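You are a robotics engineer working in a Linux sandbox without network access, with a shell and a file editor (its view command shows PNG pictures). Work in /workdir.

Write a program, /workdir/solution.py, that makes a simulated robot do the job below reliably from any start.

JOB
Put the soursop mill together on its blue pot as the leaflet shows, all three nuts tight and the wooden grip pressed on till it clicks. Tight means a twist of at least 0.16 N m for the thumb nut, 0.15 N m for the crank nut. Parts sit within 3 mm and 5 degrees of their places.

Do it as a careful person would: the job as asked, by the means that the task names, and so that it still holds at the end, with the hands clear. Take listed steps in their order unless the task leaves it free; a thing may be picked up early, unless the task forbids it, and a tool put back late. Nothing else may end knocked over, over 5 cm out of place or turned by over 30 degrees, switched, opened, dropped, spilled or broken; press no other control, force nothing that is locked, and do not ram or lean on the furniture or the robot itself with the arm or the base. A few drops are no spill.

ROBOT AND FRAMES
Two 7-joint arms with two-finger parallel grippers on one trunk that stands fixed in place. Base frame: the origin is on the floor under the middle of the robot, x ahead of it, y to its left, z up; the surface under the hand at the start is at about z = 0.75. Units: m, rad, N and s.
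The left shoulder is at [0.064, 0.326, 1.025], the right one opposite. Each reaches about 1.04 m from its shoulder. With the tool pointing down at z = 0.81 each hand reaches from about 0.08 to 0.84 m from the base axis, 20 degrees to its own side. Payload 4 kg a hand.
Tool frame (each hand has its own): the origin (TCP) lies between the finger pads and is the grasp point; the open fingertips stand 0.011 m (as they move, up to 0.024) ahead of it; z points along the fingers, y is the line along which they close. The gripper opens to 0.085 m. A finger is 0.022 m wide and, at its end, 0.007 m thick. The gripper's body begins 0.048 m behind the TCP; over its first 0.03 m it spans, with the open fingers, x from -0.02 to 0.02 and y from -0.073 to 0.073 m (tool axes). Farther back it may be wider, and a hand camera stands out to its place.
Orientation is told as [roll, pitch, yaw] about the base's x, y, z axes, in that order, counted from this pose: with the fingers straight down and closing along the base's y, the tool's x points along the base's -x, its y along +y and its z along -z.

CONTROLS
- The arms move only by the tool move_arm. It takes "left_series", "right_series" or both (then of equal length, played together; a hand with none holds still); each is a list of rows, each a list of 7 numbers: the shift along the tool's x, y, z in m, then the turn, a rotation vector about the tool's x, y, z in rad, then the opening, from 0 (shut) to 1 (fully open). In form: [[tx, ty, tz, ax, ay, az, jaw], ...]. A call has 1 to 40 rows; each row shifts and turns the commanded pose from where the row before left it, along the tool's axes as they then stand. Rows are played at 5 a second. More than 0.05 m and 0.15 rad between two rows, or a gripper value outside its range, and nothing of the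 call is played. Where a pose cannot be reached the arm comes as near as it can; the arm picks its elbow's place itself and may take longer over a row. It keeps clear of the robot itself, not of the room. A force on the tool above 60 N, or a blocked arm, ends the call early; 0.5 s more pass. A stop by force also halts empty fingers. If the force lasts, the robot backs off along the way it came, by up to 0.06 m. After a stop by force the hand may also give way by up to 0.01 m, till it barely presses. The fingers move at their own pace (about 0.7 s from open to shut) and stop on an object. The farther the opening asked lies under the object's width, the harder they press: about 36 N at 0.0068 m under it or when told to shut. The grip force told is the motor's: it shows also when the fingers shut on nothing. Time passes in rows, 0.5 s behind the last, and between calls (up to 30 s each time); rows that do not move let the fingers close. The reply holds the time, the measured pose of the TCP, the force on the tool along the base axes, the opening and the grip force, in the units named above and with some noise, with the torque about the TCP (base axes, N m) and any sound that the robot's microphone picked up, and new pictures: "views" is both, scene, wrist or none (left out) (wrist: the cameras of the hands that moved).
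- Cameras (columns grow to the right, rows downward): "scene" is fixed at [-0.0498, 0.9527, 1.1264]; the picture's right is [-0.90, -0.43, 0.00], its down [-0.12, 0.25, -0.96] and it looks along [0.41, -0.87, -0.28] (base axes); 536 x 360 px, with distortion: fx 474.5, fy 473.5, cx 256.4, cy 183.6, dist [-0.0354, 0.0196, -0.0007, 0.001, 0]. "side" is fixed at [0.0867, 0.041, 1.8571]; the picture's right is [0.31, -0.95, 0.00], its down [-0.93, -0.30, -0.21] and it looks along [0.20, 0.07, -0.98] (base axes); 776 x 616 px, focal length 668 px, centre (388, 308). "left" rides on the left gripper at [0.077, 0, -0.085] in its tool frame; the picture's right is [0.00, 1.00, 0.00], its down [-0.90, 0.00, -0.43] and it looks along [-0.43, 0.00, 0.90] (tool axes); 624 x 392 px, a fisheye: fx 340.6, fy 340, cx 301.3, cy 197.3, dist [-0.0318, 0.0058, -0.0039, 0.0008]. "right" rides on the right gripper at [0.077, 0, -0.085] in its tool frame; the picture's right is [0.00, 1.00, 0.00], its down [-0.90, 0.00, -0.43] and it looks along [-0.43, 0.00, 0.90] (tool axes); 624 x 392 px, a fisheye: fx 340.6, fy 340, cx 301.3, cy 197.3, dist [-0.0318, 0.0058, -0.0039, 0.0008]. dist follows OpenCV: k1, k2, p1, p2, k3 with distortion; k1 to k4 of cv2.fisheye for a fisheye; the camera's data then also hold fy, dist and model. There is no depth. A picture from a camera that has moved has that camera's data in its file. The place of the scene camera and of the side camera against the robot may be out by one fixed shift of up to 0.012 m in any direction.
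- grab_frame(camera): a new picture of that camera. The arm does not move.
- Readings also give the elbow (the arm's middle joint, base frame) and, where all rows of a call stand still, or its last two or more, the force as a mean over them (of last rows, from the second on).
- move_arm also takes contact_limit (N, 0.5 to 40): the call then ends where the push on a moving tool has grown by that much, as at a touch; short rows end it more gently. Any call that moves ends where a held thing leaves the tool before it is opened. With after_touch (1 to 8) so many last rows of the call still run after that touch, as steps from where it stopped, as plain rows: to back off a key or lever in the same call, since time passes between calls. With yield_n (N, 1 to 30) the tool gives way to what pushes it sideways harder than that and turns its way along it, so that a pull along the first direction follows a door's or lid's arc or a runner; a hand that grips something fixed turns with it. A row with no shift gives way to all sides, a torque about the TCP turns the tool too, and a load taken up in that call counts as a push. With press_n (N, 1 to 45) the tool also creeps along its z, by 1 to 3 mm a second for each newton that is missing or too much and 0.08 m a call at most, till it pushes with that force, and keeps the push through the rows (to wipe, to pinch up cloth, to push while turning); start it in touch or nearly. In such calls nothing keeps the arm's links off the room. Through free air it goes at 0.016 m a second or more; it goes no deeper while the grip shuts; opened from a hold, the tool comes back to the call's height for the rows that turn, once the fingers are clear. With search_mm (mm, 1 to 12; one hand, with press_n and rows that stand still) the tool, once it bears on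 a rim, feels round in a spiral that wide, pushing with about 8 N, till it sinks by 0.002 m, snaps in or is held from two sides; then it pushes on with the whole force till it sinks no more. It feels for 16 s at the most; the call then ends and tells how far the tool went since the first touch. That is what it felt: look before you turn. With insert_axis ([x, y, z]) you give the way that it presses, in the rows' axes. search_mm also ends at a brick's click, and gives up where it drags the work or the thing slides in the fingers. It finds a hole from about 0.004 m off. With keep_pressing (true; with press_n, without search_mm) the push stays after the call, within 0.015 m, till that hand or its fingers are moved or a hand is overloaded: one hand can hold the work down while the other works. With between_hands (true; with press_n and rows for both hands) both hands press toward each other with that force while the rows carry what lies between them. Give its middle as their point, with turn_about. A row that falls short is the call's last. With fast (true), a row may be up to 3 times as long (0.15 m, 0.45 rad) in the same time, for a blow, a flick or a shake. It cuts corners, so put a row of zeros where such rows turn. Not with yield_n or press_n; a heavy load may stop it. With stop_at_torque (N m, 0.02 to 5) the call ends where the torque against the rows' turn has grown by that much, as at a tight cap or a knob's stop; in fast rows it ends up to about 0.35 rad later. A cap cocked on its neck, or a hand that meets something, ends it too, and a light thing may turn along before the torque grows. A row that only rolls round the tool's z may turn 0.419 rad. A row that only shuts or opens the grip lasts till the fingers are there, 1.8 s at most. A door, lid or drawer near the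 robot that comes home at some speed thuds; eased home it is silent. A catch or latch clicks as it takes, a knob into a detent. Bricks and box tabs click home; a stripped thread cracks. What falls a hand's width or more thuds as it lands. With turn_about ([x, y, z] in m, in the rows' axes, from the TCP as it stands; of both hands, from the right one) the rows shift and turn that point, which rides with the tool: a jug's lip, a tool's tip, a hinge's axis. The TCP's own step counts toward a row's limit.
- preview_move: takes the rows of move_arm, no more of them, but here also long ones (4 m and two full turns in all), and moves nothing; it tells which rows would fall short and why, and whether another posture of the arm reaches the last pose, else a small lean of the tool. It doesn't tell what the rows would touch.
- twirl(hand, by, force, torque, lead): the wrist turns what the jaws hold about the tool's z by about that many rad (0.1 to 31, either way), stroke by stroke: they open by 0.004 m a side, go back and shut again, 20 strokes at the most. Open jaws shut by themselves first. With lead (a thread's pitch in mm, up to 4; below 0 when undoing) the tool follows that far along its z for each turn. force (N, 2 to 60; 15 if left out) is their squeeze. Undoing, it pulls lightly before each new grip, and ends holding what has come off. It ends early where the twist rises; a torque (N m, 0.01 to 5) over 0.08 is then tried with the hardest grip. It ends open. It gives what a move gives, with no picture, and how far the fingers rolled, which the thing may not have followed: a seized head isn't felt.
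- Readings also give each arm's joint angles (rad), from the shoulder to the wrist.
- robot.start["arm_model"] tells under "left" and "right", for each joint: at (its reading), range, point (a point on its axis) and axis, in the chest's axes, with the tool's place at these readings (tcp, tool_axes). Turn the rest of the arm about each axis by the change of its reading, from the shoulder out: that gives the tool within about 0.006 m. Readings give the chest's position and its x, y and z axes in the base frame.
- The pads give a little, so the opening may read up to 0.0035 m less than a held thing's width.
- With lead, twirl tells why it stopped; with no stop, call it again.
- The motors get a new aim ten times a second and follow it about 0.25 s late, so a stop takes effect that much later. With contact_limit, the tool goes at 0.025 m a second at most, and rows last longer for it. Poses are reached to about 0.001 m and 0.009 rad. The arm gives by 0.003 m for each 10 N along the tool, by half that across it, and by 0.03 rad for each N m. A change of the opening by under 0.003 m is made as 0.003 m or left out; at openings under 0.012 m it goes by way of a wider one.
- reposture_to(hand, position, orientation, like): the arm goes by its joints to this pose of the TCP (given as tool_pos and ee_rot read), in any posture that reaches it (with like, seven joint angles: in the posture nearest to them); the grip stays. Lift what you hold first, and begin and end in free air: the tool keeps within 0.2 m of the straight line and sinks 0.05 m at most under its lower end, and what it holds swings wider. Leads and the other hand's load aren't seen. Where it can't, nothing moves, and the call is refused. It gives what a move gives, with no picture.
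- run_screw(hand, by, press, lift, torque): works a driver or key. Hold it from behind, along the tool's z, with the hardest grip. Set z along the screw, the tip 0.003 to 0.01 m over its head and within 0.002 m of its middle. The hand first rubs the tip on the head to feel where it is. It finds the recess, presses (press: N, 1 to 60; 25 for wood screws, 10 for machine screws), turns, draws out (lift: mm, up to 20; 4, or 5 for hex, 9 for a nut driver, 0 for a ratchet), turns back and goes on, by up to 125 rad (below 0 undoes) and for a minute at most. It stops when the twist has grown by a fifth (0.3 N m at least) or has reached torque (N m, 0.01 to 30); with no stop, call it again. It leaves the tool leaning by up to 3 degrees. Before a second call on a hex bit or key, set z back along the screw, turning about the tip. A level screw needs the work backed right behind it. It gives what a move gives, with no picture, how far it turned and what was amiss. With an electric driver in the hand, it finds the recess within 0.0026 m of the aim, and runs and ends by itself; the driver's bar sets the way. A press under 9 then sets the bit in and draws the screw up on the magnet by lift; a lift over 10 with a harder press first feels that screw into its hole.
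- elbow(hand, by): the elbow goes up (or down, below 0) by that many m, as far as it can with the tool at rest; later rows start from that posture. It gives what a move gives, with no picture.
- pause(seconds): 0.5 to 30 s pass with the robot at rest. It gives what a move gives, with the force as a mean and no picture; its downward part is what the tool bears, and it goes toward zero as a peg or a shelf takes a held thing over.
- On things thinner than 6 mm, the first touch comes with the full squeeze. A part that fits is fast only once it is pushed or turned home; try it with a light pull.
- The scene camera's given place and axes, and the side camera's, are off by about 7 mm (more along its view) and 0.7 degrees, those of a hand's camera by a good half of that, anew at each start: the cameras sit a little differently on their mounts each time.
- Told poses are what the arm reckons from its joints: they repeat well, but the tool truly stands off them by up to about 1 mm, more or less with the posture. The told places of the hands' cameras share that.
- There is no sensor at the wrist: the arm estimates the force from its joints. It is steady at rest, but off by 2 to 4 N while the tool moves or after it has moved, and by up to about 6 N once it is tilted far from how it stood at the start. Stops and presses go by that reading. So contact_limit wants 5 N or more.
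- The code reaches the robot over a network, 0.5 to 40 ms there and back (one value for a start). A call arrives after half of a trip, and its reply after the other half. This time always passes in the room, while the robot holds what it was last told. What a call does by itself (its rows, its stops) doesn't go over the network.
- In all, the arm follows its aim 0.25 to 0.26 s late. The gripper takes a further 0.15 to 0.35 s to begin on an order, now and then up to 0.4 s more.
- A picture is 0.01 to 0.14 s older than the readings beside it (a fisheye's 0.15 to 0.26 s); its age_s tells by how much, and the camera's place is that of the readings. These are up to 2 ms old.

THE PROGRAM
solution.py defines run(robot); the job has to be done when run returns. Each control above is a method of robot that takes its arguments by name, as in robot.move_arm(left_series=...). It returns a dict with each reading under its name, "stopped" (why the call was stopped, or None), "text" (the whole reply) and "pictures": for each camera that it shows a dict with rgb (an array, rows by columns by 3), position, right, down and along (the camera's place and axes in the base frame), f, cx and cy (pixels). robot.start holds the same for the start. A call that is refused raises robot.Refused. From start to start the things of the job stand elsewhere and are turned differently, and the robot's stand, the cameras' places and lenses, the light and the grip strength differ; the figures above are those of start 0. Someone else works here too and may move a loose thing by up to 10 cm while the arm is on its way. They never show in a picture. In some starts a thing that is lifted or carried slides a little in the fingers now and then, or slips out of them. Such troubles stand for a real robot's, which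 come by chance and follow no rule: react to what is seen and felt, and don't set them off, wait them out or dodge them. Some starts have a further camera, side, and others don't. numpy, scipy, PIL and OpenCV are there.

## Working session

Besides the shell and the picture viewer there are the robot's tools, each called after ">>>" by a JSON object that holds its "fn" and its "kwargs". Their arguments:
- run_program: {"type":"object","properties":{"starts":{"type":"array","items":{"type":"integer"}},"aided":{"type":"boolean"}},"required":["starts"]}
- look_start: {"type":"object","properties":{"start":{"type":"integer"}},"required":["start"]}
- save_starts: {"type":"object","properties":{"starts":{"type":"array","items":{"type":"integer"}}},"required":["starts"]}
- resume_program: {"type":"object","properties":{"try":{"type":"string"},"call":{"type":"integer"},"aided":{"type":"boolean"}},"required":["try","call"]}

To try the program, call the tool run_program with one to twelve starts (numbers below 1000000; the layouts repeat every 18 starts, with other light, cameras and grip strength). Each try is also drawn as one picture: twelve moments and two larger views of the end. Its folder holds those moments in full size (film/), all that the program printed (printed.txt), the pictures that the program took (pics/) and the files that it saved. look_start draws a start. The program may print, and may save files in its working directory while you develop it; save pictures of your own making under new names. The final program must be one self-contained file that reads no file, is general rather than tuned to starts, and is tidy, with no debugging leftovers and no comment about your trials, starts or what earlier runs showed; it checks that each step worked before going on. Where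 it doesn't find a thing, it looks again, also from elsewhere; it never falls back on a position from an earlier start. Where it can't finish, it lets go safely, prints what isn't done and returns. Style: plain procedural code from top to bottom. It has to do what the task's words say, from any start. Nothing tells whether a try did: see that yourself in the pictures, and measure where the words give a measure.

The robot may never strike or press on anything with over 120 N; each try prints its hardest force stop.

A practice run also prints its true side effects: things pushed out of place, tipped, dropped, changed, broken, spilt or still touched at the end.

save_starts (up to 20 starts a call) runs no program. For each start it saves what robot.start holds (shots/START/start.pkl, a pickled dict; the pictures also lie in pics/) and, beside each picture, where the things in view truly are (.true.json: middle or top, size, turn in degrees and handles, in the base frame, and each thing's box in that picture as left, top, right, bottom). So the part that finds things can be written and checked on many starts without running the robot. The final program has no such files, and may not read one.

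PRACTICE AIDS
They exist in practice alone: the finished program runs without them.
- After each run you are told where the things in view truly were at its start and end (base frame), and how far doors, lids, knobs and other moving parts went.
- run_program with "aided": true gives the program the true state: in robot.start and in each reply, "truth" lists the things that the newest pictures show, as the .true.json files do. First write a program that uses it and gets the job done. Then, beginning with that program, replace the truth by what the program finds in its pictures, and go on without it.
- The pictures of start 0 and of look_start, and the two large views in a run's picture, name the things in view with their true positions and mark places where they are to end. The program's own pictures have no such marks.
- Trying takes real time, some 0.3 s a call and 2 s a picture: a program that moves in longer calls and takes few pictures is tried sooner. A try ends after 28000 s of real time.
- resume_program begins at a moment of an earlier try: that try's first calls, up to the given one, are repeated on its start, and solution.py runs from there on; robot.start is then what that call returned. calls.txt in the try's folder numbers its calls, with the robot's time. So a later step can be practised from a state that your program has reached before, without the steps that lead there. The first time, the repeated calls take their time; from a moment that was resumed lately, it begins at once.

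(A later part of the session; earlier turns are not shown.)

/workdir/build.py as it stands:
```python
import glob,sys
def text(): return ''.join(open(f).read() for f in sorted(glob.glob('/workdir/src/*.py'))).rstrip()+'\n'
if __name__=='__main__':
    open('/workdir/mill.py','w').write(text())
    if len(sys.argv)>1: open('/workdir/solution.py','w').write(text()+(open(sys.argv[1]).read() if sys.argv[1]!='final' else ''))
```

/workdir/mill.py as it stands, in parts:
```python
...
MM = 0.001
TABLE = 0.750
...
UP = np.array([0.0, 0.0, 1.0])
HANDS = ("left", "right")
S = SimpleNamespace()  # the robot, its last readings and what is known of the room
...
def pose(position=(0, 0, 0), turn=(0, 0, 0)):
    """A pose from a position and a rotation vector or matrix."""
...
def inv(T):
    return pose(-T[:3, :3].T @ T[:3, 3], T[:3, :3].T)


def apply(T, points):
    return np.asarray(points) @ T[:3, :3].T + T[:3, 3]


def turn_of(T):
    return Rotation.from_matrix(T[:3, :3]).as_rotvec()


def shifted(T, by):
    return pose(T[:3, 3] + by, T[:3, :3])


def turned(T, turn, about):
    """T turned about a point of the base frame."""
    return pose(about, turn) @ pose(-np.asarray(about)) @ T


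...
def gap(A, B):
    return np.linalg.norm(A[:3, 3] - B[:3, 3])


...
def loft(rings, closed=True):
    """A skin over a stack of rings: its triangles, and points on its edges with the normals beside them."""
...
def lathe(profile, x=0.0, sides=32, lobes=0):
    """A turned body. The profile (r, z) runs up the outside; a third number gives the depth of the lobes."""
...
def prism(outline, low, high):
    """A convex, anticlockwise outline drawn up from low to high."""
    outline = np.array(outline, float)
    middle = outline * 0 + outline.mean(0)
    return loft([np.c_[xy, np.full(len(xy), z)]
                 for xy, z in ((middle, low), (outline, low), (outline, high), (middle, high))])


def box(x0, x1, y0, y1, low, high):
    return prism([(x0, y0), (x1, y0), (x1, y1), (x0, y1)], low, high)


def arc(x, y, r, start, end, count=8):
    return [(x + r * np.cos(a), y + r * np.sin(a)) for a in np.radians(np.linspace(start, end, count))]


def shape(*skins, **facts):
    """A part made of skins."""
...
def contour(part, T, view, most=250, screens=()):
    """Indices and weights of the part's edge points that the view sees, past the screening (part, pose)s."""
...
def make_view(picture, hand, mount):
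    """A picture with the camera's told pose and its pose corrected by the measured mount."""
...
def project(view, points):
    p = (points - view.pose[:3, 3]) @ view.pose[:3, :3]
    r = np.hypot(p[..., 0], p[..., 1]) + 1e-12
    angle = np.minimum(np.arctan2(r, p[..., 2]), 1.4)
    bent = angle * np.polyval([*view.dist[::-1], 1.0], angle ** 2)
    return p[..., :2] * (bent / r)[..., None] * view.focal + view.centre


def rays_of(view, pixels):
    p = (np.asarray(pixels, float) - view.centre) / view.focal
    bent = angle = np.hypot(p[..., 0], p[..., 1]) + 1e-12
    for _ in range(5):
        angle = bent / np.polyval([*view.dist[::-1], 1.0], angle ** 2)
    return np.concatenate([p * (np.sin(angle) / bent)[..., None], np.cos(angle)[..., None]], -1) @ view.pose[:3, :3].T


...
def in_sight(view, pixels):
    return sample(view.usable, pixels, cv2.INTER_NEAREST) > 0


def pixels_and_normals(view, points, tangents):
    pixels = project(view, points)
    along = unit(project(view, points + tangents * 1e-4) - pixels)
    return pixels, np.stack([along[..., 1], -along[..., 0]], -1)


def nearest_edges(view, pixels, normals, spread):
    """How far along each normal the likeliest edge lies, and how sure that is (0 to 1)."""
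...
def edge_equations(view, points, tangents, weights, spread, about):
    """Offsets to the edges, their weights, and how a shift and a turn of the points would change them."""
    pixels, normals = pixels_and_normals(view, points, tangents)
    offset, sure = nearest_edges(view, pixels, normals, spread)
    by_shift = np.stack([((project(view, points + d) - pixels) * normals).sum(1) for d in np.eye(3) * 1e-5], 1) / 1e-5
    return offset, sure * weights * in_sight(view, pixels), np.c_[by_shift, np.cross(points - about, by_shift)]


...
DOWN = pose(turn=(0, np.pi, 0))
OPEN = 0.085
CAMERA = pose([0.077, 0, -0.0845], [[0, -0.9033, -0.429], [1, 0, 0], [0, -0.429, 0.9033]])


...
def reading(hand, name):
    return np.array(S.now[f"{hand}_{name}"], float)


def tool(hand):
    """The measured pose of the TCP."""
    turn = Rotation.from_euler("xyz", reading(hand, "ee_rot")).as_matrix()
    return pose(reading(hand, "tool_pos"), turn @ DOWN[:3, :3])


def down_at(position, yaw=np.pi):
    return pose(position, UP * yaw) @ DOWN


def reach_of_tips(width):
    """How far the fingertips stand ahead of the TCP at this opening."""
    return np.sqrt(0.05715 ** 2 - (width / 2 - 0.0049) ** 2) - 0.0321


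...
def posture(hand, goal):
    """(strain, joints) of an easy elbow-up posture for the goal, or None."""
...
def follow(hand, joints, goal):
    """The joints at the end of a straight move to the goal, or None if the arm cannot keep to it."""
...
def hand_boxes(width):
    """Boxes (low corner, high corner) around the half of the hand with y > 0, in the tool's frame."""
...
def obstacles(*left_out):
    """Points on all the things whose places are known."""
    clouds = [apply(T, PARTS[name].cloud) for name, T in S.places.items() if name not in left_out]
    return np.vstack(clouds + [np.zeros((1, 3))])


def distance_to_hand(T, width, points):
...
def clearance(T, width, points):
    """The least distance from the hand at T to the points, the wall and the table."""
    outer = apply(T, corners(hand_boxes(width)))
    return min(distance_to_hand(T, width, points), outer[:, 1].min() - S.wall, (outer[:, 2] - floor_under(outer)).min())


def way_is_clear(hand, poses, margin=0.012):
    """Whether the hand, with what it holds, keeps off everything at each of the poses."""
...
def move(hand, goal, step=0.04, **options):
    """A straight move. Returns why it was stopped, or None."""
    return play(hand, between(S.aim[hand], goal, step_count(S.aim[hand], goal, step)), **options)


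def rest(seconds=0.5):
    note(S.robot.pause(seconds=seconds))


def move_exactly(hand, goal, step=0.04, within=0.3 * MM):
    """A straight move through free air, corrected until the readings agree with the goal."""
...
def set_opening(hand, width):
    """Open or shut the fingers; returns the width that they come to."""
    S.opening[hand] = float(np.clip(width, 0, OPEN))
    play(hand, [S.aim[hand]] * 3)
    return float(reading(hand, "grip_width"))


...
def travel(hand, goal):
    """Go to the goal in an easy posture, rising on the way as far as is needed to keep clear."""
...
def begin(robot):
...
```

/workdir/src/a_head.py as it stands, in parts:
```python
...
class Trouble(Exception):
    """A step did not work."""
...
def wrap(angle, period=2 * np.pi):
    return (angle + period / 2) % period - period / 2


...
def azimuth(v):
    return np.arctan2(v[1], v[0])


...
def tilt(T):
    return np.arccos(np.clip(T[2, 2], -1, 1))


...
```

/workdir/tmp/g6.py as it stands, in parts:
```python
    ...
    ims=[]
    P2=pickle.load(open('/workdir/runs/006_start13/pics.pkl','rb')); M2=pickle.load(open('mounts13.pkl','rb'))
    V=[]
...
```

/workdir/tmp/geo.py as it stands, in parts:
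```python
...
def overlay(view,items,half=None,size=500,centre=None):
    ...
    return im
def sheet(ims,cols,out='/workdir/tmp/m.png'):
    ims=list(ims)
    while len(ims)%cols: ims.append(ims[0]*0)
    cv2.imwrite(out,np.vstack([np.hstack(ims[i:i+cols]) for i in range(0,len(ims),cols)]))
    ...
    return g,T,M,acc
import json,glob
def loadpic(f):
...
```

```bash
cd /workdir && cat > src/c_parts.py <<'E'
# ---------------------------------------------------------------- the parts, upright, with the origin under their middle

def ring(r, z, x=0.0):
    """The mouth of a hole in a flat face."""
    return lathe([(r, z + 0.02), (0, z + 0.02)], x, 24)


def paddle(start):
    a, z = np.radians(start + np.linspace(0, 108.7, 13)), np.linspace(0, 21.8, 13)
    return loft([np.c_[r * np.cos(a), r * np.sin(a), z + up] for r, up in ((9, 0), (46, 0), (46, 2), (9, 2), (9, 0))],
                closed=False)


RIM = lathe(arc(77.2, 67.7, 2.35, -90, 270, 17), sides=72)
SHAFT = [lathe([(0, 3), (3.5, 3), (3.5, 14.6), (10, 14.6), (10, 24.5), (5, 24.5), (5, 79.7), (0, 79.7)], sides=24),
         box(-3.45, 3.45, -3.45, 3.45, 79.7, 91.2), lathe([(3, 91.2), (3, 101), (2, 102), (0, 102)], sides=16)]
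EARS = [skin for x in (-1, 1) for skin in (
    box(91.6 * x - 10.4, 91.6 * x + 10.4, -11.4, 11.4, 62.5, 65.5),
    lathe([(3, 65.5), (3, 81.6), (2, 82.6), (0, 82.6)], 89.6 * x, 16))]

PARTS = {
    "rim": shape(RIM),
    "pot": shape(RIM, lathe([(0, 0), (77.5, 0), (77.5, 66), (75.5, 66), (75.5, 3), (0, 3)], sides=48)),
    "hopper": shape(*EARS, lathe([(43.8, 0), (55, 0), (55, 14), (58, 19), (84, 19), (84, 21.5), (59, 21.5), (81.5, 65.7),
                                  (78.3, 65.7), (52.2, 14), (52.2, 4), (43.8, 4), (43.8, 0)], sides=64)),
    "sieve": shape(lathe([(0, 0), (51, 0), (51, 3), (8, 3)], sides=48),
                   lathe([(8, 3), (8, 19), (5.2, 19), (3.9, 17.5), (3.9, 6), (0, 6)], sides=24)),
    "rotor": shape(paddle(0), paddle(180), *SHAFT),
    "spring": shape(lathe([(6.8, 0), (8.4, 0), (8.4, 21.5), (6.8, 21.5), (6.8, 0)], sides=24)),
    "bush": shape(lathe([(5.7, 0), (11.2, 0), (11.2, 9.1), (5.7, 9.1), (5.7, 0)])),
    "bar": shape(box(-102.6, 102.6, -11.85, 11.85, 0, 6), ring(5.8, 6), ring(3.7, 6, 89.6), ring(3.7, 6, -89.6)),
    "thumb nut": shape(lathe([(0, 0), (7, 0), (7, 5.5), (12.5, 5.5), (12.5, 16), (3.4, 16), (3.4, 12), (0, 12)])),
    "crank": shape(prism(arc(57.5, 0, 9.8, -90, 90, 13) + arc(-7.1, 6.2, 3.6, 90, 180, 5) + arc(-7.1, -6.2, 3.6, 180, 270, 5),
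                         0, 12), box(-3.9, 3.9, -3.9, 3.9, 12, 12.02), lathe([(4, 12), (4, 28.5), (2.5, 30), (0, 30)], 55.5, 20)),
    "crank nut": shape(lathe([(0, 0), (7.5, 0), (7.5, 5.3), (14.6, 5.3, 1.8), (14.6, 12.6, 1.8), (13, 16, 1.8), (0, 18)],
                             sides=48, lobes=6)),
    "grip": shape(lathe([(0, 5), (4, 5), (4, 0), (9.7, 0), (10.7, 1), (10.7, 20), (13.4, 28.8), (12.9, 36.9), (5.7, 41.7),
                         (0, 42)])),
}


E
cat > src/e_fit.py <<'E'
def match(name, T, views, screens=(), spread=1.2):
    """The share of the part's visible edges that lie on edges of the views (0 to 1)."""
    part, found, sought = PARTS[name], 0.0, 0.15 * len(views)
    for view in views:
        index, weights = contour(part, T, view, 160, screens)
        if len(index):
            pixels, normals = pixels_and_normals(view, apply(T, part.points[index]), part.tangents[index] @ T[:3, :3].T)
            weights = weights * in_sight(view, pixels)
            found += (nearest_edges(view, pixels, normals, spread)[1] * weights).sum()
            sought += 0.85 * weights.sum()
    return found / sought


def fit(name, start, views, slack, spreads=(4, 3, 2, 1.5, 1, 1), screens=(), prior=None, about=None):
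    """The pose near start that lays the part's edges on those of the views.

    slack tells how far it may well shift along, and turn about, each axis (from prior, if that is given).
    """
    part, T = PARTS[name], start
    prior = start if prior is None else prior
    about = part.middle if about is None else np.asarray(about)
    stiffness = 1 / np.array(slack, float) ** 2
    for spread in spreads:
        centre = apply(T, about)
        H, b = np.diag(stiffness), -stiffness * np.r_[centre - apply(prior, about), turn_of(T @ inv(prior))]
        for view in views:
            index, weights = contour(part, T, view, 200, screens)
            if len(index):
                offset, weights, J = edge_equations(view, apply(T, part.points[index]), part.tangents[index] @ T[:3, :3].T,
                                                    weights * 90 / (spread + 0.5), spread, centre)
                H, b = H + J.T @ (J * weights[:, None]), b + J.T @ (weights * offset)
        step = np.linalg.solve(H, b)
        T = shifted(turned(T, step[3:], centre), step[:3])
    return T


def fit_mount(hand, T, views):
    """Fit the camera's place on the hand, and the pot's pose, to views of the pot's rim from several sides."""
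    rim, mount = PARTS["rim"], S.mount[hand]
    stiffness = 1 / np.array([0.05, 0.05, 0.001] + [0.006] * 3 + [0.01] * 3) ** 2
    for spread in (10, 8, 8, 6, 5, 4, 3, 2, 2, 1.5, 1, 1):
        H, b = np.diag(stiffness), -stiffness * np.r_[0, 0, T[2, 3] - TABLE, mount[:3, 3], turn_of(mount)]
        for view in views:
            view.pose = view.told @ mount
            index, weights = contour(rim, T, view, 400)
            offset, weights, J = edge_equations(view, apply(T, rim.points[index]), rim.tangents[index] @ T[:3, :3].T,
                                                weights * 200 / (spread + 0.5), spread, view.pose[:3, 3])
            J = np.c_[J[:, :3], -J[:, :3] @ view.pose[:3, :3], -J[:, 3:] @ view.pose[:3, :3]]
            H, b = H + J.T @ (J * weights[:, None]), b + J.T @ (weights * offset)
        step = np.linalg.solve(H, b)
        T, mount = shifted(T, step[:3]), mount @ pose(step[3:6], step[6:])
    for view in views:
        view.pose = view.told @ mount
    return T, mount


E
cat > src/g_look.py <<'E'
# ---------------------------------------------------------------- looking

def mask_fingers(view, width):
    """Mark the pixels that the hand's own fingers hide."""
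    shares = np.stack(np.meshgrid(*[np.linspace(0, 1, 3)] * 3), -1).reshape(-1, 3)
    for low, high in hand_boxes(width)[:5]:
        for side in (1, -1):
            pixels = project(view, apply(view.tool, (low + shares * (high - low)) * [1, side, 1]))
            cv2.fillConvexPoly(view.usable, cv2.convexHull(np.round(pixels).astype(np.int32)), 0)
    view.usable[view.rgb.max(2) == 0] = 0
    view.usable = cv2.erode(view.usable, np.ones((5, 5), np.uint8), borderValue=0)


def look(hand):
    """A view through the camera of the hand, which has to be at rest."""
    view = make_view(S.robot.grab_frame(camera=hand)["pictures"][hand], hand, S.mount[hand])
    view.tool = view.told @ inv(CAMERA)
    mask_fingers(view, float(reading(hand, "grip_width")))
    return view


def aimed_at(target, yaw, slant, distance):
    """The tool pose at which the camera looks at the target, at this slant from the vertical."""
    T = down_at((0, 0, 0), yaw) @ pose(turn=(0, CAMERA_SLANT - slant, 0))
    camera = T @ CAMERA
    return shifted(T, target - camera[:3, 2] * distance - camera[:3, 3])


def look_at(hand, target, yaw, slant=CAMERA_SLANT, distance=0.16):
    """A view of the target from as near the wanted viewpoint as the arm and the room allow, or None."""
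    changes = sorted(((a, b, c) for a in (0, 0.35, -0.35, 0.7, -0.7) for b in (0, 0.2, -0.2, 0.4, -0.4)
                      for c in (0, 0.025, 0.05, 0.09)), key=lambda x: abs(x[0]) + 1.5 * abs(x[1]) + 9 * x[2])
    for turn, lean, farther in changes:
        T = aimed_at(target, yaw + turn, slant + lean, distance + farther)
        if way_is_clear(hand, [T], 0.015) and posture(hand, T):
            travel(hand, T)
            return look(hand)
    return None


def calibrate(hand):
    """Measure how the camera sits on the hand, by the pot's rim."""
    target = apply(S.places["pot"], [0, 0, 0.068])
    tour = ((90, 5), (90, 40), (180, 30), (270, 40), (270, 5))
    views = [look_at(hand, target, np.radians(yaw), np.radians(slant), 0.2) for yaw, slant in tour]
    views = [view for view in views if view]
    S.places["pot"], S.mount[hand] = fit_mount(hand, S.places["pot"], views)
    return min(match("rim", S.places["pot"], [view]) for view in views)


E
python3 - <<'E'
import re
s=open('/workdir/src/f_arm.py').read()
s=s.replace('''CAMERA = pose([0.077, 0, -0.0845], [[0, -0.9033, -0.429], [1, 0, 0], [0, -0.429, 0.9033]])
''','''CAMERA_SLANT = 0.4448
CAMERA = pose([0.0769, 0, -0.0844], (0, -CAMERA_SLANT, 0)) @ pose(turn=UP * np.pi / 2)
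''')
open('/workdir/src/f_arm.py','w').write(s)
E
python3 build.py && python3 -c "
from mill import *
np.set_printoptions(precision=4,suppress=True)
print(CAMERA)
for k,p in PARTS.items(): print(k,len(p.points),len(p.triangles),len(p.cloud))"
```

```text
[[ 0.     -0.9027 -0.4303  0.0769]
 [ 1.      0.      0.      0.    ]
 [ 0.     -0.4303  0.9027 -0.0844]
 [ 0.      0.      0.      1.    ]]
rim 4824 2304 456
pot 10152 2688 2666
hopper 7744 1728 2506
sieve 3216 456 1194
rotor 3732 576 604
spring 1104 192 320
bush 928 256 304
bar 856 88 276
thumb nut 1312 384 342
crank 1644 208 349
crank nut 1800 480 396
grip 1952 512 542
```

```bash
cd /workdir && cat >> src/c_parts.py <<'E'
E
python3 - <<'E'
s=open('/workdir/src/c_parts.py').read().rstrip()
s=s.replace('"thumb nut": shape','"first thumb nut": shape')
s+='\nPARTS["second thumb nut"] = PARTS["first thumb nut"]\n\n\n'
open('/workdir/src/c_parts.py','w').write(s)
E
cat > src/i_grasp.py <<'E'
# ---------------------------------------------------------------- taking and letting go

def grasps(width, z, depths, x=0.0, spins=range(0, 360, 15), leans=(0, 15, 30, 45, 60), radius=0.0, slant=0.0, cost=0.0):
    """Ways to close the fingers on a point of a part (mm, degrees), with the tips a depth beyond it."""
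    found = []
    for spin in np.radians(spins):
        point = pose([x * MM, 0, z * MM], UP * spin) @ pose([0, radius * MM, 0], [-np.radians(slant), 0, 0]) @ DOWN
        for lean in np.radians(sorted({*leans, *-np.array(leans)})):
            for depth in depths:
                G = point @ pose(turn=(0, lean, 0)) @ pose(UP * (depth * MM - reach_of_tips(width * MM)))
                found.append(SimpleNamespace(pose=G, width=width * MM, lean=abs(lean),
                                             cost=cost + 2 * abs(lean) + 0.1 * (depths[0] - depth)))
    return found


GRASPS = {
    "hopper": grasps(3.5, 55, [10], leans=[0], radius=74.5, slant=26.8),
    "sieve": grasps(16, 12, [6.5, 3], leans=[0, 15]),
    "rotor": grasps(10, 70, [12], leans=[0, 15, 30, 45]),
    "spring": grasps(16.8, 11, [4, 1.5, -0.5]),
    "bush": grasps(22.4, 4.5, [3, 1.5, -1]),
    "bar": grasps(23.7, 3, [2.5], spins=[0, 180], leans=[0, 15]),
    "first thumb nut": grasps(25, 10.7, [5.5, 3.5, 1]),
    "crank": grasps(19.6, 6, [4.5, 2, 0], x=10, spins=[0, 180], leans=[0, 15, 30]),
    "crank nut": grasps(26.5, 9, [5, 3, 1], spins=range(0, 360, 30)),
    "grip": grasps(26.8, 30, [8, 5]),
}
GRASPS["second thumb nut"] = GRASPS["first thumb nut"]


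def backed(T, by):
    return T @ pose(-UP * by)


def opening_for(name, T, grasp, points):
    """The widest opening, up to 10 mm a side, at which the fingers fit round the part at T, or None."""
    goal = T @ grasp.pose
    if goal[2, 2] > -0.45 or clearance(goal, grasp.width, np.zeros((1, 3))) < 1.0 * MM:
        return None
    own = apply(T, PARTS[name].cloud)
    for room in (0.02, 0.013, 0.008):
        width = min(grasp.width + room, OPEN)
        if all(clearance(backed(goal, by), width, points) > 1.0 * MM
               and distance_to_hand(backed(goal, by), width, np.r_[own, points]) > 2 * MM for by in (0, 0.02, 0.04, 0.07)):
            if distance_to_hand(goal, grasp.width, points) > 2 * MM:
                return width
    return None


def best_goal(hand, name, grasp, width, goals, rise):
    """Of the (cost, pose) goals for a held part, the one that the hand reaches best; None if there is none."""
    points, best = obstacles(name), None
    for cost, goal in sorted(goals, key=lambda g: g[0] + 0.3 * abs(wrap(azimuth((g[1] @ inv(grasp))[:3, 0])))):
        T = goal @ inv(grasp)
        if best and best[0] < cost + 0.3 * abs(wrap(azimuth(T[:3, 0]))) + 0.3:
            break
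        if min(clearance(shifted(T, UP * up), width + 0.008, points) for up in (0, 0.02, 0.05)) < 1.5 * MM:
            continue
        high = posture(hand, shifted(T, UP * rise))
        if high and follow(hand, high[1], T) is not None:
            cost += 0.3 * abs(wrap(azimuth(T[:3, 0]))) + high[0]
            if best is None or cost < best[0]:
                best = (cost, goal)
    return best and best[1]


def plan_pick(hand, name, goals, rise, most_lean):
    """(grasp, opening) by which the hand can take the part and also bring it to one of the goals, or None."""
    T, points, best = S.places[name], obstacles(name), None

    def cost_of(grasp):
        goal = T @ grasp.pose
        return grasp.cost + 0.5 * (np.pi - tilt(goal)) + 0.15 * abs(wrap(azimuth(goal[:3, 0])))

    for grasp in sorted(GRASPS[name], key=cost_of):
        if best and best[0] <= cost_of(grasp) + 0.1:
            break
        opening = grasp.lean <= most_lean and opening_for(name, T, grasp, points)
        high = opening and posture(hand, backed(T @ grasp.pose, 0.06))
        if not high or follow(hand, high[1], T @ grasp.pose) is None:
            continue
        cost = cost_of(grasp) + 0.5 * high[0] + 40 * (grasp.width + 0.02 - opening)
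        if (best is None or cost < best[0]) and best_goal(hand, name, inv(grasp.pose), grasp.width, goals, rise) is not None:
            best = (cost, grasp, opening)
    return best and best[1:]


def inspect(hand, view):
    """Measure how the held part sits in the fingers; returns how well it matches."""
    name, grasp = S.held[hand]
    own = SimpleNamespace(**{**vars(view), "pose": inv(view.tool) @ view.pose})
    grasp = fit(name, grasp, [own], [0.001, 0.0003, 0.0005, 0.01, 0.03, 0.01])
    S.held[hand] = (name, grasp)
    return match(name, grasp, [own])


def take(hand, name, grasp, opening):
    """Close the fingers on the part and lift it."""
    set_opening(hand, opening)
    goal = S.places[name] @ grasp.pose
    back = next((by for by in (0.04, 0.055, 0.07) if way_is_clear(hand, [backed(goal, by)])), 0.085)
    travel(hand, backed(goal, back))
    view = look(hand)
    S.places[name] = fit(name, S.places[name], [view], [0.001, 0.001, 0.0002, 0.003, 0.003, 0.01])
    goal = S.places[name] @ grasp.pose
    move(hand, backed(goal, 0.02))
    if move(hand, goal, 0.004, contact_limit=8):
        move(hand, backed(goal, back))
        raise Trouble(f"the fingers met something at the {name}")
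    width = set_opening(hand, 0)
    if abs(width - grasp.width) > 3 * MM:
        set_opening(hand, opening)
        move(hand, backed(goal, back))
        raise Trouble(f"the fingers missed the {name}")
    held = inv(tool(hand)) @ S.places.pop(name)
    S.held[hand] = (name, shifted(held, [0, inv(grasp.pose)[1, 3] - held[1, 3], 0]))
    move(hand, shifted(goal, UP * 0.01), 0.005)
    move_exactly(hand, shifted(goal, UP * 0.05), 0.02, within=3 * MM)
    inspect(hand, look(hand))


def lower(hand, goal, step=0.0015, limit=6):
    """Bring the held part down until it bears; returns how far above the goal that is."""
    grasp = S.held[hand][1]
    move(hand, shifted(goal, -UP * 0.002) @ inv(grasp), step, contact_limit=limit)
    return (tool(hand) @ grasp)[2, 3] - goal[2, 3]


def let_go(hand, back=0.05):
    name, grasp = S.held[hand]
    S.places[name], S.held[hand] = tool(hand) @ grasp, None
    set_opening(hand, reading(hand, "grip_width") + 0.01)
    move(hand, backed(S.aim[hand], 0.01), 0.005)
    move_exactly(hand, backed(S.aim[hand], back - 0.01), 0.02, within=3 * MM)


E
cat > tmp/dev.py <<'E'

# ---- development harness
import pickle,os,sys,time,json
np.set_printoptions(precision=2,suppress=True,linewidth=200)
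D=SimpleNamespace(calls=0,fits=[],log=None,t0=time.time())
def log(*a):
    if D.log is None: D.log=open('log.txt','a')
    print(f'[{D.calls}]',*a,file=D.log,flush=True)
class Proxy:
    def __init__(s,r): s.r=r; s.Refused=r.Refused; s.start=r.start
    def __getattr__(s,k):
        def f(**kw):
            try: rep=getattr(s.r,k)(**kw)
            except s.Refused as e: log('REFUSED',k,e); raise
            D.calls+=1; D.last=rep
            t=rep.get('text','')
            extra=[l for l in t.split('\n') if l.strip() and not l.startswith(('clock','left_','right_','chest','picture','truth'))]
            if k!='grab_frame' and (rep.get('stopped') or extra): log(k,{a:b for a,b in kw.items() if 'series' not in a and a not in('views','like')},'|',rep.get('stopped'),'|',' / '.join(extra)[:400])
            return rep
        return f
def show(T): return f'{T[:3,3]*1000} tilt {np.degrees(tilt(T)):.1f}@{np.degrees(azimuth(T[:3,2])):.0f} yaw {np.degrees(azimuth(T[:3,0])):.1f}'
_look=look
def look(hand):
    v=_look(hand); v.id=(os.getcwd(),D.calls,hand); v.width=float(reading(hand,'grip_width'))
    with open('views.pkl','ab') as f: pickle.dump(dict(id=v.id,width=v.width,reading=tool(hand),aim=S.aim[hand],held=S.held[hand],mount=S.mount[hand],places=dict(S.places),truth=D.last.get('truth'),**{k:getattr(v,k) for k in('told','focal','centre','dist')},rgb=v.rgb.astype(np.uint8)),f)
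    return v
_fit=fit
def fit(name,start,views,slack,*a,**k):
    T=_fit(name,start,views,slack,*a,**k)
    if not getattr(D,'quiet',0):
        sc=k.get('screens',())
        log('fit',name,[v.id[1] for v in views],show(T),'d',(T[:3,3]-start[:3,3])*1000,'m',np.array([match(name,T,[v],sc) for v in views]))
        with open('fits.pkl','ab') as f: pickle.dump((D.calls,name,T,[(v.id,v.pose) for v in views]),f)
    return T
def checkpoint(tag):
    pickle.dump((D.calls,{k:v for k,v in vars(S).items() if k!='robot'}),open(f'cp_{tag}.pkl','wb')); log('CHECKPOINT',tag,f'clock {S.now["clock"]} real {time.time()-D.t0:.0f}')
def restore(robot,path):
    D.calls,st=pickle.load(open('/workdir/runs/'+path,'rb')); vars(S).update(st); S.robot=robot
    S.now.update({k:v for k,v in robot.start.items() if k.startswith(('left_','right_','clock'))})
def seed_truth(robot):
    N={'enamel catch pot':'pot','mill hopper':'hopper','sieve disc':'sieve','red paddle rotor':'rotor','coil spring':'spring','brass bush':'bush','bridge bar':'bar','crank arm':'crank','crank nut':'crank nut','wooden crank grip':'grip'}
    nuts=['first thumb nut','second thumb nut']
    for t in robot.start['truth']:
        n=N.get(t['name']) or (t['name']=='thumb nut' and nuts.pop(0))
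        if n:
            T=pose((0,0,0),UP*np.radians(t['yaw']))
            if t['tilt']: T=T@pose(turn=(0,np.radians(t['tilt']),0))
            S.places[n]=shifted(T,np.array(t['centre'])-apply(T,PARTS[n].middle))
E
cat > tmp/fits.py <<'E'
# contact sheet of fits: run dir, cols, selectors (call numbers or name)
import sys,pickle; sys.path.insert(0,'/workdir'); sys.path.insert(0,'/workdir/tmp')
from geo import *
def stream(f):
    out=[]
    with open(f,'rb') as h:
        while True:
            try: out.append(pickle.load(h))
            except EOFError: return out
_V={}
def views_of(run):
    if run not in _V: _V[run]={r['id'][1]:r for r in stream(run+'/views.pkl')}
    return _V[run]
def view_of(r,P=None):
    rgb=r['rgb'].astype(np.float32)
    v=SimpleNamespace(hand=r['id'][2],id=r['id'],told=r['told'],pose=r['told']@r['mount'],rgb=rgb,smooth=cv2.GaussianBlur(rgb,(0,0),0.6),focal=r['focal'],centre=r['centre'],dist=r['dist'],usable=np.ones(rgb.shape[:2],np.uint8),response=None,rec=r)
    v.tool=v.told@inv(CAMERA); mask_fingers(v,r['width'])
    if P is not None: v.pose=P
    return v
if __name__=='__main__':
    run=glob.glob('/workdir/runs/'+sys.argv[1]+'*')[0]; cols=int(sys.argv[2]); sel=sys.argv[3:]; ims=[]; size=1500//cols
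    for c,name,T,vs in stream(run+'/fits.pkl'):
        if sel and not any(s==str(c) or s==name or ('-' in s and int(s.split('-')[0])<=c<=int(s.split('-')[1])) for s in sel): continue
        for id,P in vs:
            v=view_of(views_of(id[0] if os.path.exists(id[0]) else run)[id[1]],P); v.rgb=v.rgb*(0.75+0.25*v.usable[...,None])
            im=overlay(v,[(PARTS[name],T)],size=size); cv2.putText(im,f'{c} {name} v{id[1]}',(3,14),0,0.45,(0,255,255),1); ims.append(im)
    sheet(ims,cols)
E
sed -i 's/^import json,glob/import json,glob,os/' tmp/geo.py
cat > tmp/x1.py <<'E'
HOME={'left':down_at([0.35,0.5,1.06]),'right':down_at([0.35,-0.36,1.06])}
FLAT=[0.01,0.01,0.0003,0.002,0.002,0.3]
def close_up(hand,name,slack=FLAT,dist=None):
    T=S.places[name]; c=apply(T,PARTS[name].middle); dist=dist or 0.14+0.9*PARTS[name].radius
    V=[look_at(hand,c,np.radians(y),distance=dist) for y in (120,240)]
    S.places[name]=fit(name,T,[v for v in V if v],slack,(8,6,5,4,3,2,1.5,1,1)); return V
def spins(T,n=24): return [(0,T@pose(turn=UP*a)) for a in np.arange(n)*2*np.pi/n]
def fetch(hand,name,goals,rise,lean=0):
    close_up(hand,name)
    t=time.time(); g=plan_pick(hand,name,goals,rise,lean); log('plan',name,g and (show(S.places[name]@g[0].pose),g[1]),time.time()-t)
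    take(hand,name,*g); log('width',reading(hand,'grip_width'),'force',reading(hand,'wrist_force'),'torque',reading(hand,'torque'))
    return best_goal(hand,name,S.held[hand][1],reading(hand,'grip_width'),goals,rise)
def hover(hand,goal,up):
    travel(hand,shifted(goal,UP*up)@inv(S.held[hand][1])); v=look(hand); inspect(hand,v); return v
def screens(*out):
    return [(PARTS[n],T) for n,T in S.places.items() if n not in out and gap(T,S.places['pot'])<0.2 and T[2,3]>0.78]+[(PARTS[h[0]],tool(k)@h[1]) for k,h in S.held.items() if h]
def side_look(hand,z,yaw,slant=75,d=0.25):
    return look_at(hand,S.places['pot'][:3,3]*[1,1,0]+[0,0,z],np.radians(yaw),np.radians(slant),d)
def run(robot):
    robot=Proxy(robot); begin(robot); seed_truth(robot)
    for h in HANDS: travel(h,HOME[h])
    for h in HANDS[::-1]:
        log('cal',calibrate(h),show(S.places['pot']),S.mount[h][:3,3]*1000,turn_of(S.mount[h])*1000)
        travel(h,HOME[h])
    h='left'
    for k in range(14):
        move(h,shifted(S.aim[h],[0.0002,0.0,0] if k<7 else [0,0.0002,0])); rest(); v=look(h)
        log('step',S.aim[h][:3,3]*1000,tool(h)[:3,3]*1000,v.tool[:3,3]*1000,turn_of(tool(h)@inv(S.aim[h]))*1000,turn_of(v.tool@inv(S.aim[h]))*1000)
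    checkpoint('cal')
    pot=S.places['pot']; yaw=azimuth(pot[:3,3]-[0.064,0.326,0])+np.pi/2
    goal=fetch(h,'hopper',spins(pose(pot[:3,3]+UP*0.051,UP*yaw),2),0.08)
    checkpoint('hopper_held')
    hover(h,goal,0.08)
    v=side_look('right',0.88,90,80,0.26); fit('hopper',tool(h)@S.held[h][1],[v],[.003,.003,.003,.02,.02,.02])
    goal[:3,3]=S.places['pot'][:3,3]+UP*0.051
    move_exactly(h,shifted(goal,UP*0.025)@inv(S.held[h][1]))
    log('lower',lower(h,shifted(goal,-UP*0.005))-0.005,reading(h,'wrist_force'))
    let_go(h); v1=look(h); v2=look('right')
    S.places['hopper']=fit('hopper',S.places['hopper'],[v1,v2],[.003,.003,.003,.02,.02,.02])
    travel('right',HOME['right'])
    close_up(h,'hopper',[.003,.003,.003,.02,.02,.02])
    checkpoint('hopper')
E
cat tmp/dev.py tmp/x1.py > tmp/extra.py && python3 build.py tmp/extra.py && python3 -c "import solution"
```

```text
(no output)
```

>>> {"fn": "run_program", "kwargs": {"starts": [13], "aided": true}}

```text
start 13: the program ran to its end; ended at 179 s after 124 calls; force stops 0; side effects: none; picture: runs/007_start13/film.png
truly, at the start (base frame, m): enamel catch pot middle [0.405, 0.134, 0.785], turned -16.0 degrees; mill hopper middle [0.531, 0.505, 0.799], turned 175.0 degrees; sieve disc middle [0.353, 0.37, 0.768], turned -87.0 degrees; red paddle rotor middle [0.489, -0.228, 0.809], turned 5.0 degrees; coil spring middle [0.465, -0.356, 0.761], turned 50.0 degrees; brass bush middle [0.532, -0.101, 0.763], turned -175.0 degrees; bridge bar middle [0.321, -0.191, 0.771], turned -87.0 degrees; crank arm middle [0.572, -0.046, 0.773], turned 63.0 degrees; thumb nut middle [0.299, 0.456, 0.766], turned 77.0 degrees; thumb nut middle [0.376, 0.529, 0.766], turned -162.0 degrees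; crank nut middle [0.557, -0.148, 0.767], turned -178.0 degrees; wooden crank grip middle [0.371, -0.177, 0.771], turned -66.0 degrees; soursop mill parts board middle [0.431, -0.185, 0.764], turned -87.0 degrees; soursop mill parts board middle [0.446, 0.434, 0.754], turned -87.0 degrees; soursop mill leaflet middle [0.72, 0.091, 0.883], turned -90.0 degrees
truly, at the end (base frame, m): enamel catch pot middle [0.405, 0.133, 0.785], turned -16.0 degrees; mill hopper middle [0.404, 0.133, 0.841], turned -117.0 degrees; sieve disc middle [0.353, 0.37, 0.768], turned -87.0 degrees; red paddle rotor middle [0.489, -0.228, 0.809], turned 5.0 degrees; coil spring middle [0.465, -0.356, 0.761], turned 50.0 degrees; brass bush middle [0.532, -0.101, 0.763], turned -175.0 degrees; bridge bar middle [0.321, -0.191, 0.771], turned -87.0 degrees; crank arm middle [0.572, -0.046, 0.773], turned 63.0 degrees; thumb nut middle [0.299, 0.456, 0.766], turned 77.0 degrees; thumb nut middle [0.376, 0.529, 0.766], turned -162.0 degrees; crank nut middle [0.557, -0.148, 0.767], turned -178.0 degrees; wooden crank grip middle [0.371, -0.177, 0.771], turned -66.0 degrees; soursop mill leaflet middle [0.72, 0.091, 0.883], turned -90.0 degrees; soursop mill parts board middle [0.446, 0.434, 0.754], turned -87.0 degrees; soursop mill parts board middle [0.431, -0.185, 0.764], turned -87.0 degrees
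```

```bash
cd /workdir && cat runs/007_start13/log.txt; tail -3 runs/007_start13/calls.txt; head -5 runs/007_start13/calls.txt; python3 tmp/fits.py 007 4
```

```text
[8] move_arm {} | None | right joints allow a turn about the tool's z of: [1.396, -6.283]
[14] move_arm {} | None | right joints allow a turn about the tool's z of: [3.84, -2.793]
[19] cal 0.7073919382080296 [405.15 133.5  750.65] tilt 0.0@0 yaw -16.0 [ 2.77 -0.83 -0.21] [-3.7  2.  -2.3]
[22] move_arm {} | None | left joints allow a turn about the tool's z of: [2.967, -5.061]
[25] move_arm {} | None | left joints allow a turn about the tool's z of: [3.142, -5.061]
[28] move_arm {} | None | left joints allow a turn about the tool's z of: [4.712, -3.665]
[34] move_arm {} | None | left joints allow a turn about the tool's z of: [6.283, -1.92]
[36] cal 0.7104582838305744 [405.09 133.46 750.14] tilt 0.0@0 yaw -16.0 [ 3.19 -2.52  1.77] [-11.87  -4.53  12.9 ]
[39] move_arm {} | None | left joints allow a turn about the tool's z of: [2.443, -3.491]
[41] step [ 350.1  499.9 1060. ] [ 350.   499.8 1060. ] [ 349.17  499.47 1059.82] [-0. -0. -2.] [-1.21  1.54 -1.79]
[42] move_arm {} | None | left joints allow a turn about the tool's z of: [2.443, -3.491]
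[44] step [ 350.3  499.9 1060. ] [ 350.   499.8 1060. ] [ 349.17  499.47 1059.82] [-0. -0. -2.] [-1.21  1.59 -1.79]
[45] move_arm {} | None | left joints allow a turn about the tool's z of: [2.443, -3.491]
[47] step [ 350.5  499.9 1060. ] [ 350.7  500.  1060. ] [ 350.14  499.44 1059.75] [-0. -0. -2.] [-1.35  1.9  -1.49]
[48] move_arm {} | None | left joints allow a turn about the tool's z of: [2.443, -3.491]
[50] step [ 350.7  499.9 1060. ] [ 350.7  500.  1060. ] [ 350.14  499.44 1059.75] [-0. -0. -2.] [-1.33  1.9  -1.44]
[51] move_arm {} | None | left joints allow a turn about the tool's z of: [2.443, -3.491]
[53] step [ 350.9  499.9 1060. ] [ 350.7  500.  1060. ] [ 350.14  499.44 1059.74] [-0. -0. -2.] [-1.35  1.86 -1.49]
[54] move_arm {} | None | left joints allow a turn about the tool's z of: [2.443, -3.491]
[56] step [ 351.1  499.9 1060. ] [ 350.7  500.  1060. ] [ 350.14  499.44 1059.75] [-0. -0. -2.] [-1.35  1.9  -1.49]
[57] move_arm {} | None | left joints allow a turn about the tool's z of: [2.443, -3.491]
[59] step [ 351.3  499.9 1060. ] [ 350.7  500.  1060. ] [ 350.14  499.44 1059.75] [-0. -0. -2.] [-1.35  1.9  -1.49]
[60] move_arm {} | None | left joints allow a turn about the tool's z of: [2.443, -3.491]
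[62] step [ 351.3  500.1 1060. ] [ 351.6  500.4 1060.1] [ 351.26  499.91 1059.83] [-0. -0. -2.] [-0.88  1.68 -1.93]
[63] move_arm {} | None | left joints allow a turn about the tool's z of: [2.443, -3.491]
[65] step [ 351.3  500.3 1060. ] [ 351.6  500.4 1060.1] [ 351.26  499.92 1059.83] [-0. -0. -2.] [-0.9   1.72 -2.02]
[66] move_arm {} | None | left joints allow a turn about the tool's z of: [2.443, -3.491]
[68] step [ 351.3  500.5 1060. ] [ 351.6  500.4 1060.1] [ 351.26  499.91 1059.83] [-0. -0. -2.] [-0.88  1.72 -1.93]
[69] move_arm {} | None | left joints allow a turn about the tool's z of: [2.443, -3.491]
[71] step [ 351.3  500.7 1060. ] [ 351.6  500.4 1060.1] [ 351.26  499.92 1059.83] [-0. -0. -2.] [-0.9   1.7  -2.02]
[72] move_arm {} | None | left joints allow a turn about the tool's z of: [2.443, -3.491]
[74] step [ 351.3  500.9 1060. ] [ 351.6  501.3 1060.1] [ 350.77  500.97 1059.62] [-0. -0. -2.] [-1.    1.59 -1.58]
[75] move_arm {} | None | left joints allow a turn about the tool's z of: [2.443, -3.491]
[77] step [ 351.3  501.1 1060. ] [ 351.6  501.2 1060.1] [ 350.77  500.97 1059.72] [-0. -0. -2.] [-1.    1.59 -1.58]
[78] move_arm {} | None | left joints allow a turn about the tool's z of: [2.443, -3.491]
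[80] step [ 351.3  501.3 1060. ] [ 351.6  501.3 1060.1] [ 350.77  500.97 1059.72] [-0. -0. -2.] [-1.    1.59 -1.58]
[80] CHECKPOINT cal clock 108.7 real 90
[81] move_arm {} | None | left joints allow a turn about the tool's z of: [2.443, -5.236]
[86] fit hopper [83, 86] [529.87 505.91 758.09] tilt 0.0@-71 yaw 173.8 d [-1.13  0.91  0.39] m [0.51 0.45]
[86] plan hopper ('[542.3  425.57 826.39] tilt 153.2@99 yaw 8.8', 0.0235) 0.04571676254272461
[87] move_arm {} | None | left joints allow a turn about the tool's z of: [4.538, -3.142]
[88] move_arm {} | None | left joints allow a turn about the tool's z of: [4.014, -3.84]
[90] fit hopper [90] [529.93 506.15 758.1 ] tilt 0.1@-111 yaw 173.7 d [0.06 0.24 0.01] m [0.41]
[91] move_arm {} | None | left joints allow a turn about the tool's z of: [4.014, -3.84]
[92] move_arm {'contact_limit': 8} | None | left joints allow a turn about the tool's z of: [4.014, -3.84]
[93] move_arm {} | None | left joints allow a turn about the tool's z of: [4.014, -3.84]
[94] move_arm {} | None | left joints allow a turn about the tool's z of: [4.014, -3.84]
[95] move_arm {} | None | left joints allow a turn about the tool's z of: [4.014, -3.84]
[97] fit hopper [97] [  0.98 -41.96  96.82] tilt 153.7@-90 yaw -166.5 d [-0.42 -0.26  0.16] m [0.36]
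[97] width 0.0027 force [ 0.3 -0.9 -5.1] torque [-0.22  0.16  0.17]
[97] CHECKPOINT hopper_held clock 132.6 real 111
[98] move_arm {} | None | left joints allow a turn about the tool's z of: [5.411, -1.92]
[100] fit hopper [100] [  0.95 -41.87  96.87] tilt 153.6@-90 yaw -166.7 d [-0.04  0.09  0.06] m [0.41]
[103] fit hopper [103] [404.85 134.29 882.38] tilt 0.2@-121 yaw -119.4 d [-0.12  0.56  0.84] m [0.32]
[104] move_arm {} | None | left joints allow a turn about the tool's z of: [5.411, -1.92]
[106] move_arm {} | None | left joints allow a turn about the tool's z of: [5.411, -1.92]
[108] move_arm {} | None | left joints allow a turn about the tool's z of: [5.411, -1.92]
[110] move_arm {'contact_limit': 6} | stopped in row 21 (left hand): the force on the tool changed by as much as was asked; the commanded pose now lies on the row's line, as far along as the tool got | left joints allow a turn about the tool's z of: [5.411, -1.92] / stopped in row 21 (left hand): the force on the tool changed by as much as was asked; the commanded pose now lies on the row's line, as far along as the tool got
[110] lower -0.0008768057850707623 [ 1.5 -0.3 -1.8]
[111] move_arm {} | None | left joints allow a turn about the tool's z of: [5.411, -1.92]
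[112] move_arm {} | None | left joints allow a turn about the tool's z of: [5.411, -1.92]
[113] move_arm {} | None | left joints allow a turn about the tool's z of: [5.411, -1.571]
[116] fit hopper [115, 116] [404.66 133.43 800.83] tilt 0.1@97 yaw -118.9 d [ 0.03 -0.21  0.57] m [0.44 0.37]
[124] fit hopper [121, 124] [403.93 133.05 800.55] tilt 0.2@-126 yaw -117.8 d [-0.73 -0.38 -0.28] m [0.51 0.53]
[124] CHECKPOINT hopper clock 178.5 real 156
122 177.5 s reposture_to
123 178.5 s pause
124 178.5 s grab_frame
1 10.8 s reposture_to
2 11.8 s pause
3 19.4 s reposture_to
4 20.5 s pause
5 29.0 s reposture_to
```

View /workdir/tmp/m.png

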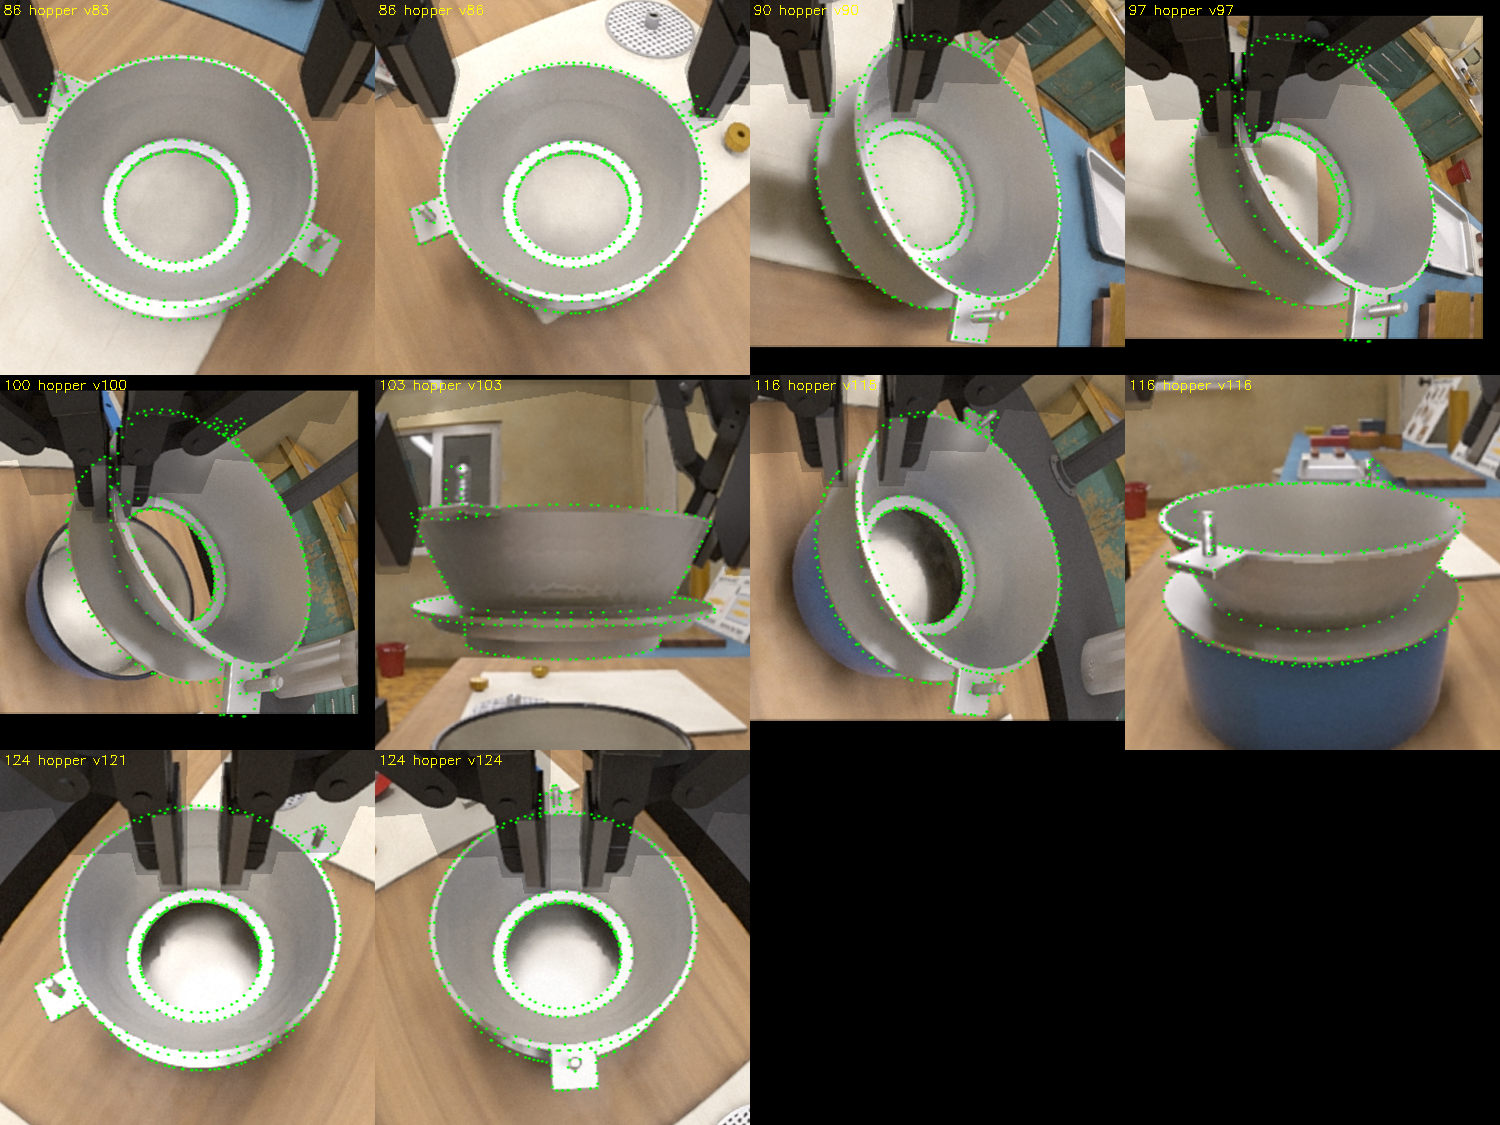

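```bash
cd /workdir && cat > tmp/a.py <<'E'
import sys; sys.path.insert(0,'/workdir/tmp')
from fits import *
R=views_of('/workdir/runs/007_start13')
ids=[41,44,47,59,62,71,74,80]
V=[view_of(R[i]) for i in ids]
g=[cv2.cvtColor(v.rgb.astype(np.uint8),cv2.COLOR_RGB2GRAY) for v in V]
m=V[0].usable.copy(); 
p0=cv2.goodFeaturesToTrack(g[0],300,0.02,6,mask=cv2.erode(m,np.ones((25,25),np.uint8)))
v0=V[0]; r=rays_of(v0,p0[:,0]); P=v0.pose[:3,3]+r*((0.765-v0.pose[2,3])/r[:,2])[:,None]
ok=(P[:,0]>0.25)&(P[:,1]<0.6)&(P[:,1]>0.1)&(P[:,0]<0.7)
print(ok.sum())
for v,gi in zip(V[1:],g[1:]):
    p1,st,_=cv2.calcOpticalFlowPyrLK(g[0],gi,p0,None,winSize=(17,17),maxLevel=1)
    obs=(p1-p0)[ok,0]
    a=project(v,P[ok])-project(v0,P[ok])
    w=SimpleNamespace(**vars(v)); w0=SimpleNamespace(**vars(v0)); w.pose=v.rec['reading']@CAMERA; w0.pose=v0.rec['reading']@CAMERA
    b=project(w,P[ok])-project(w0,P[ok])
    print(v.id[1],'obs',np.median(obs,0),'cam',np.median(a,0),'reading',np.median(b,0))
E
python3 tmp/a.py; cat runs/007_start13/pics/041_left.json
```

```text
94
44 obs [ 0.001 -0.018] cam [ 0.    -0.014] reading [0. 0.]
47 obs [0.11  0.765] cam [-0.095  0.751] reading [0.115 0.58 ]
59 obs [0.134 0.754] cam [-0.095  0.751] reading [0.115 0.58 ]
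62 obs [0.302 1.537] cam [0.33  1.696] reading [0.351 1.312]
71 obs [0.27  1.527] cam [0.332 1.679] reading [0.351 1.312]
74 obs [1.074 1.417] cam [1.229 1.411] reading [1.067 1.35 ]
80 obs [1.059 1.423] cam [1.205 1.391] reading [1.067 1.35 ]cat: runs/007_start13/pics/041_left.json: No such file or directory
```

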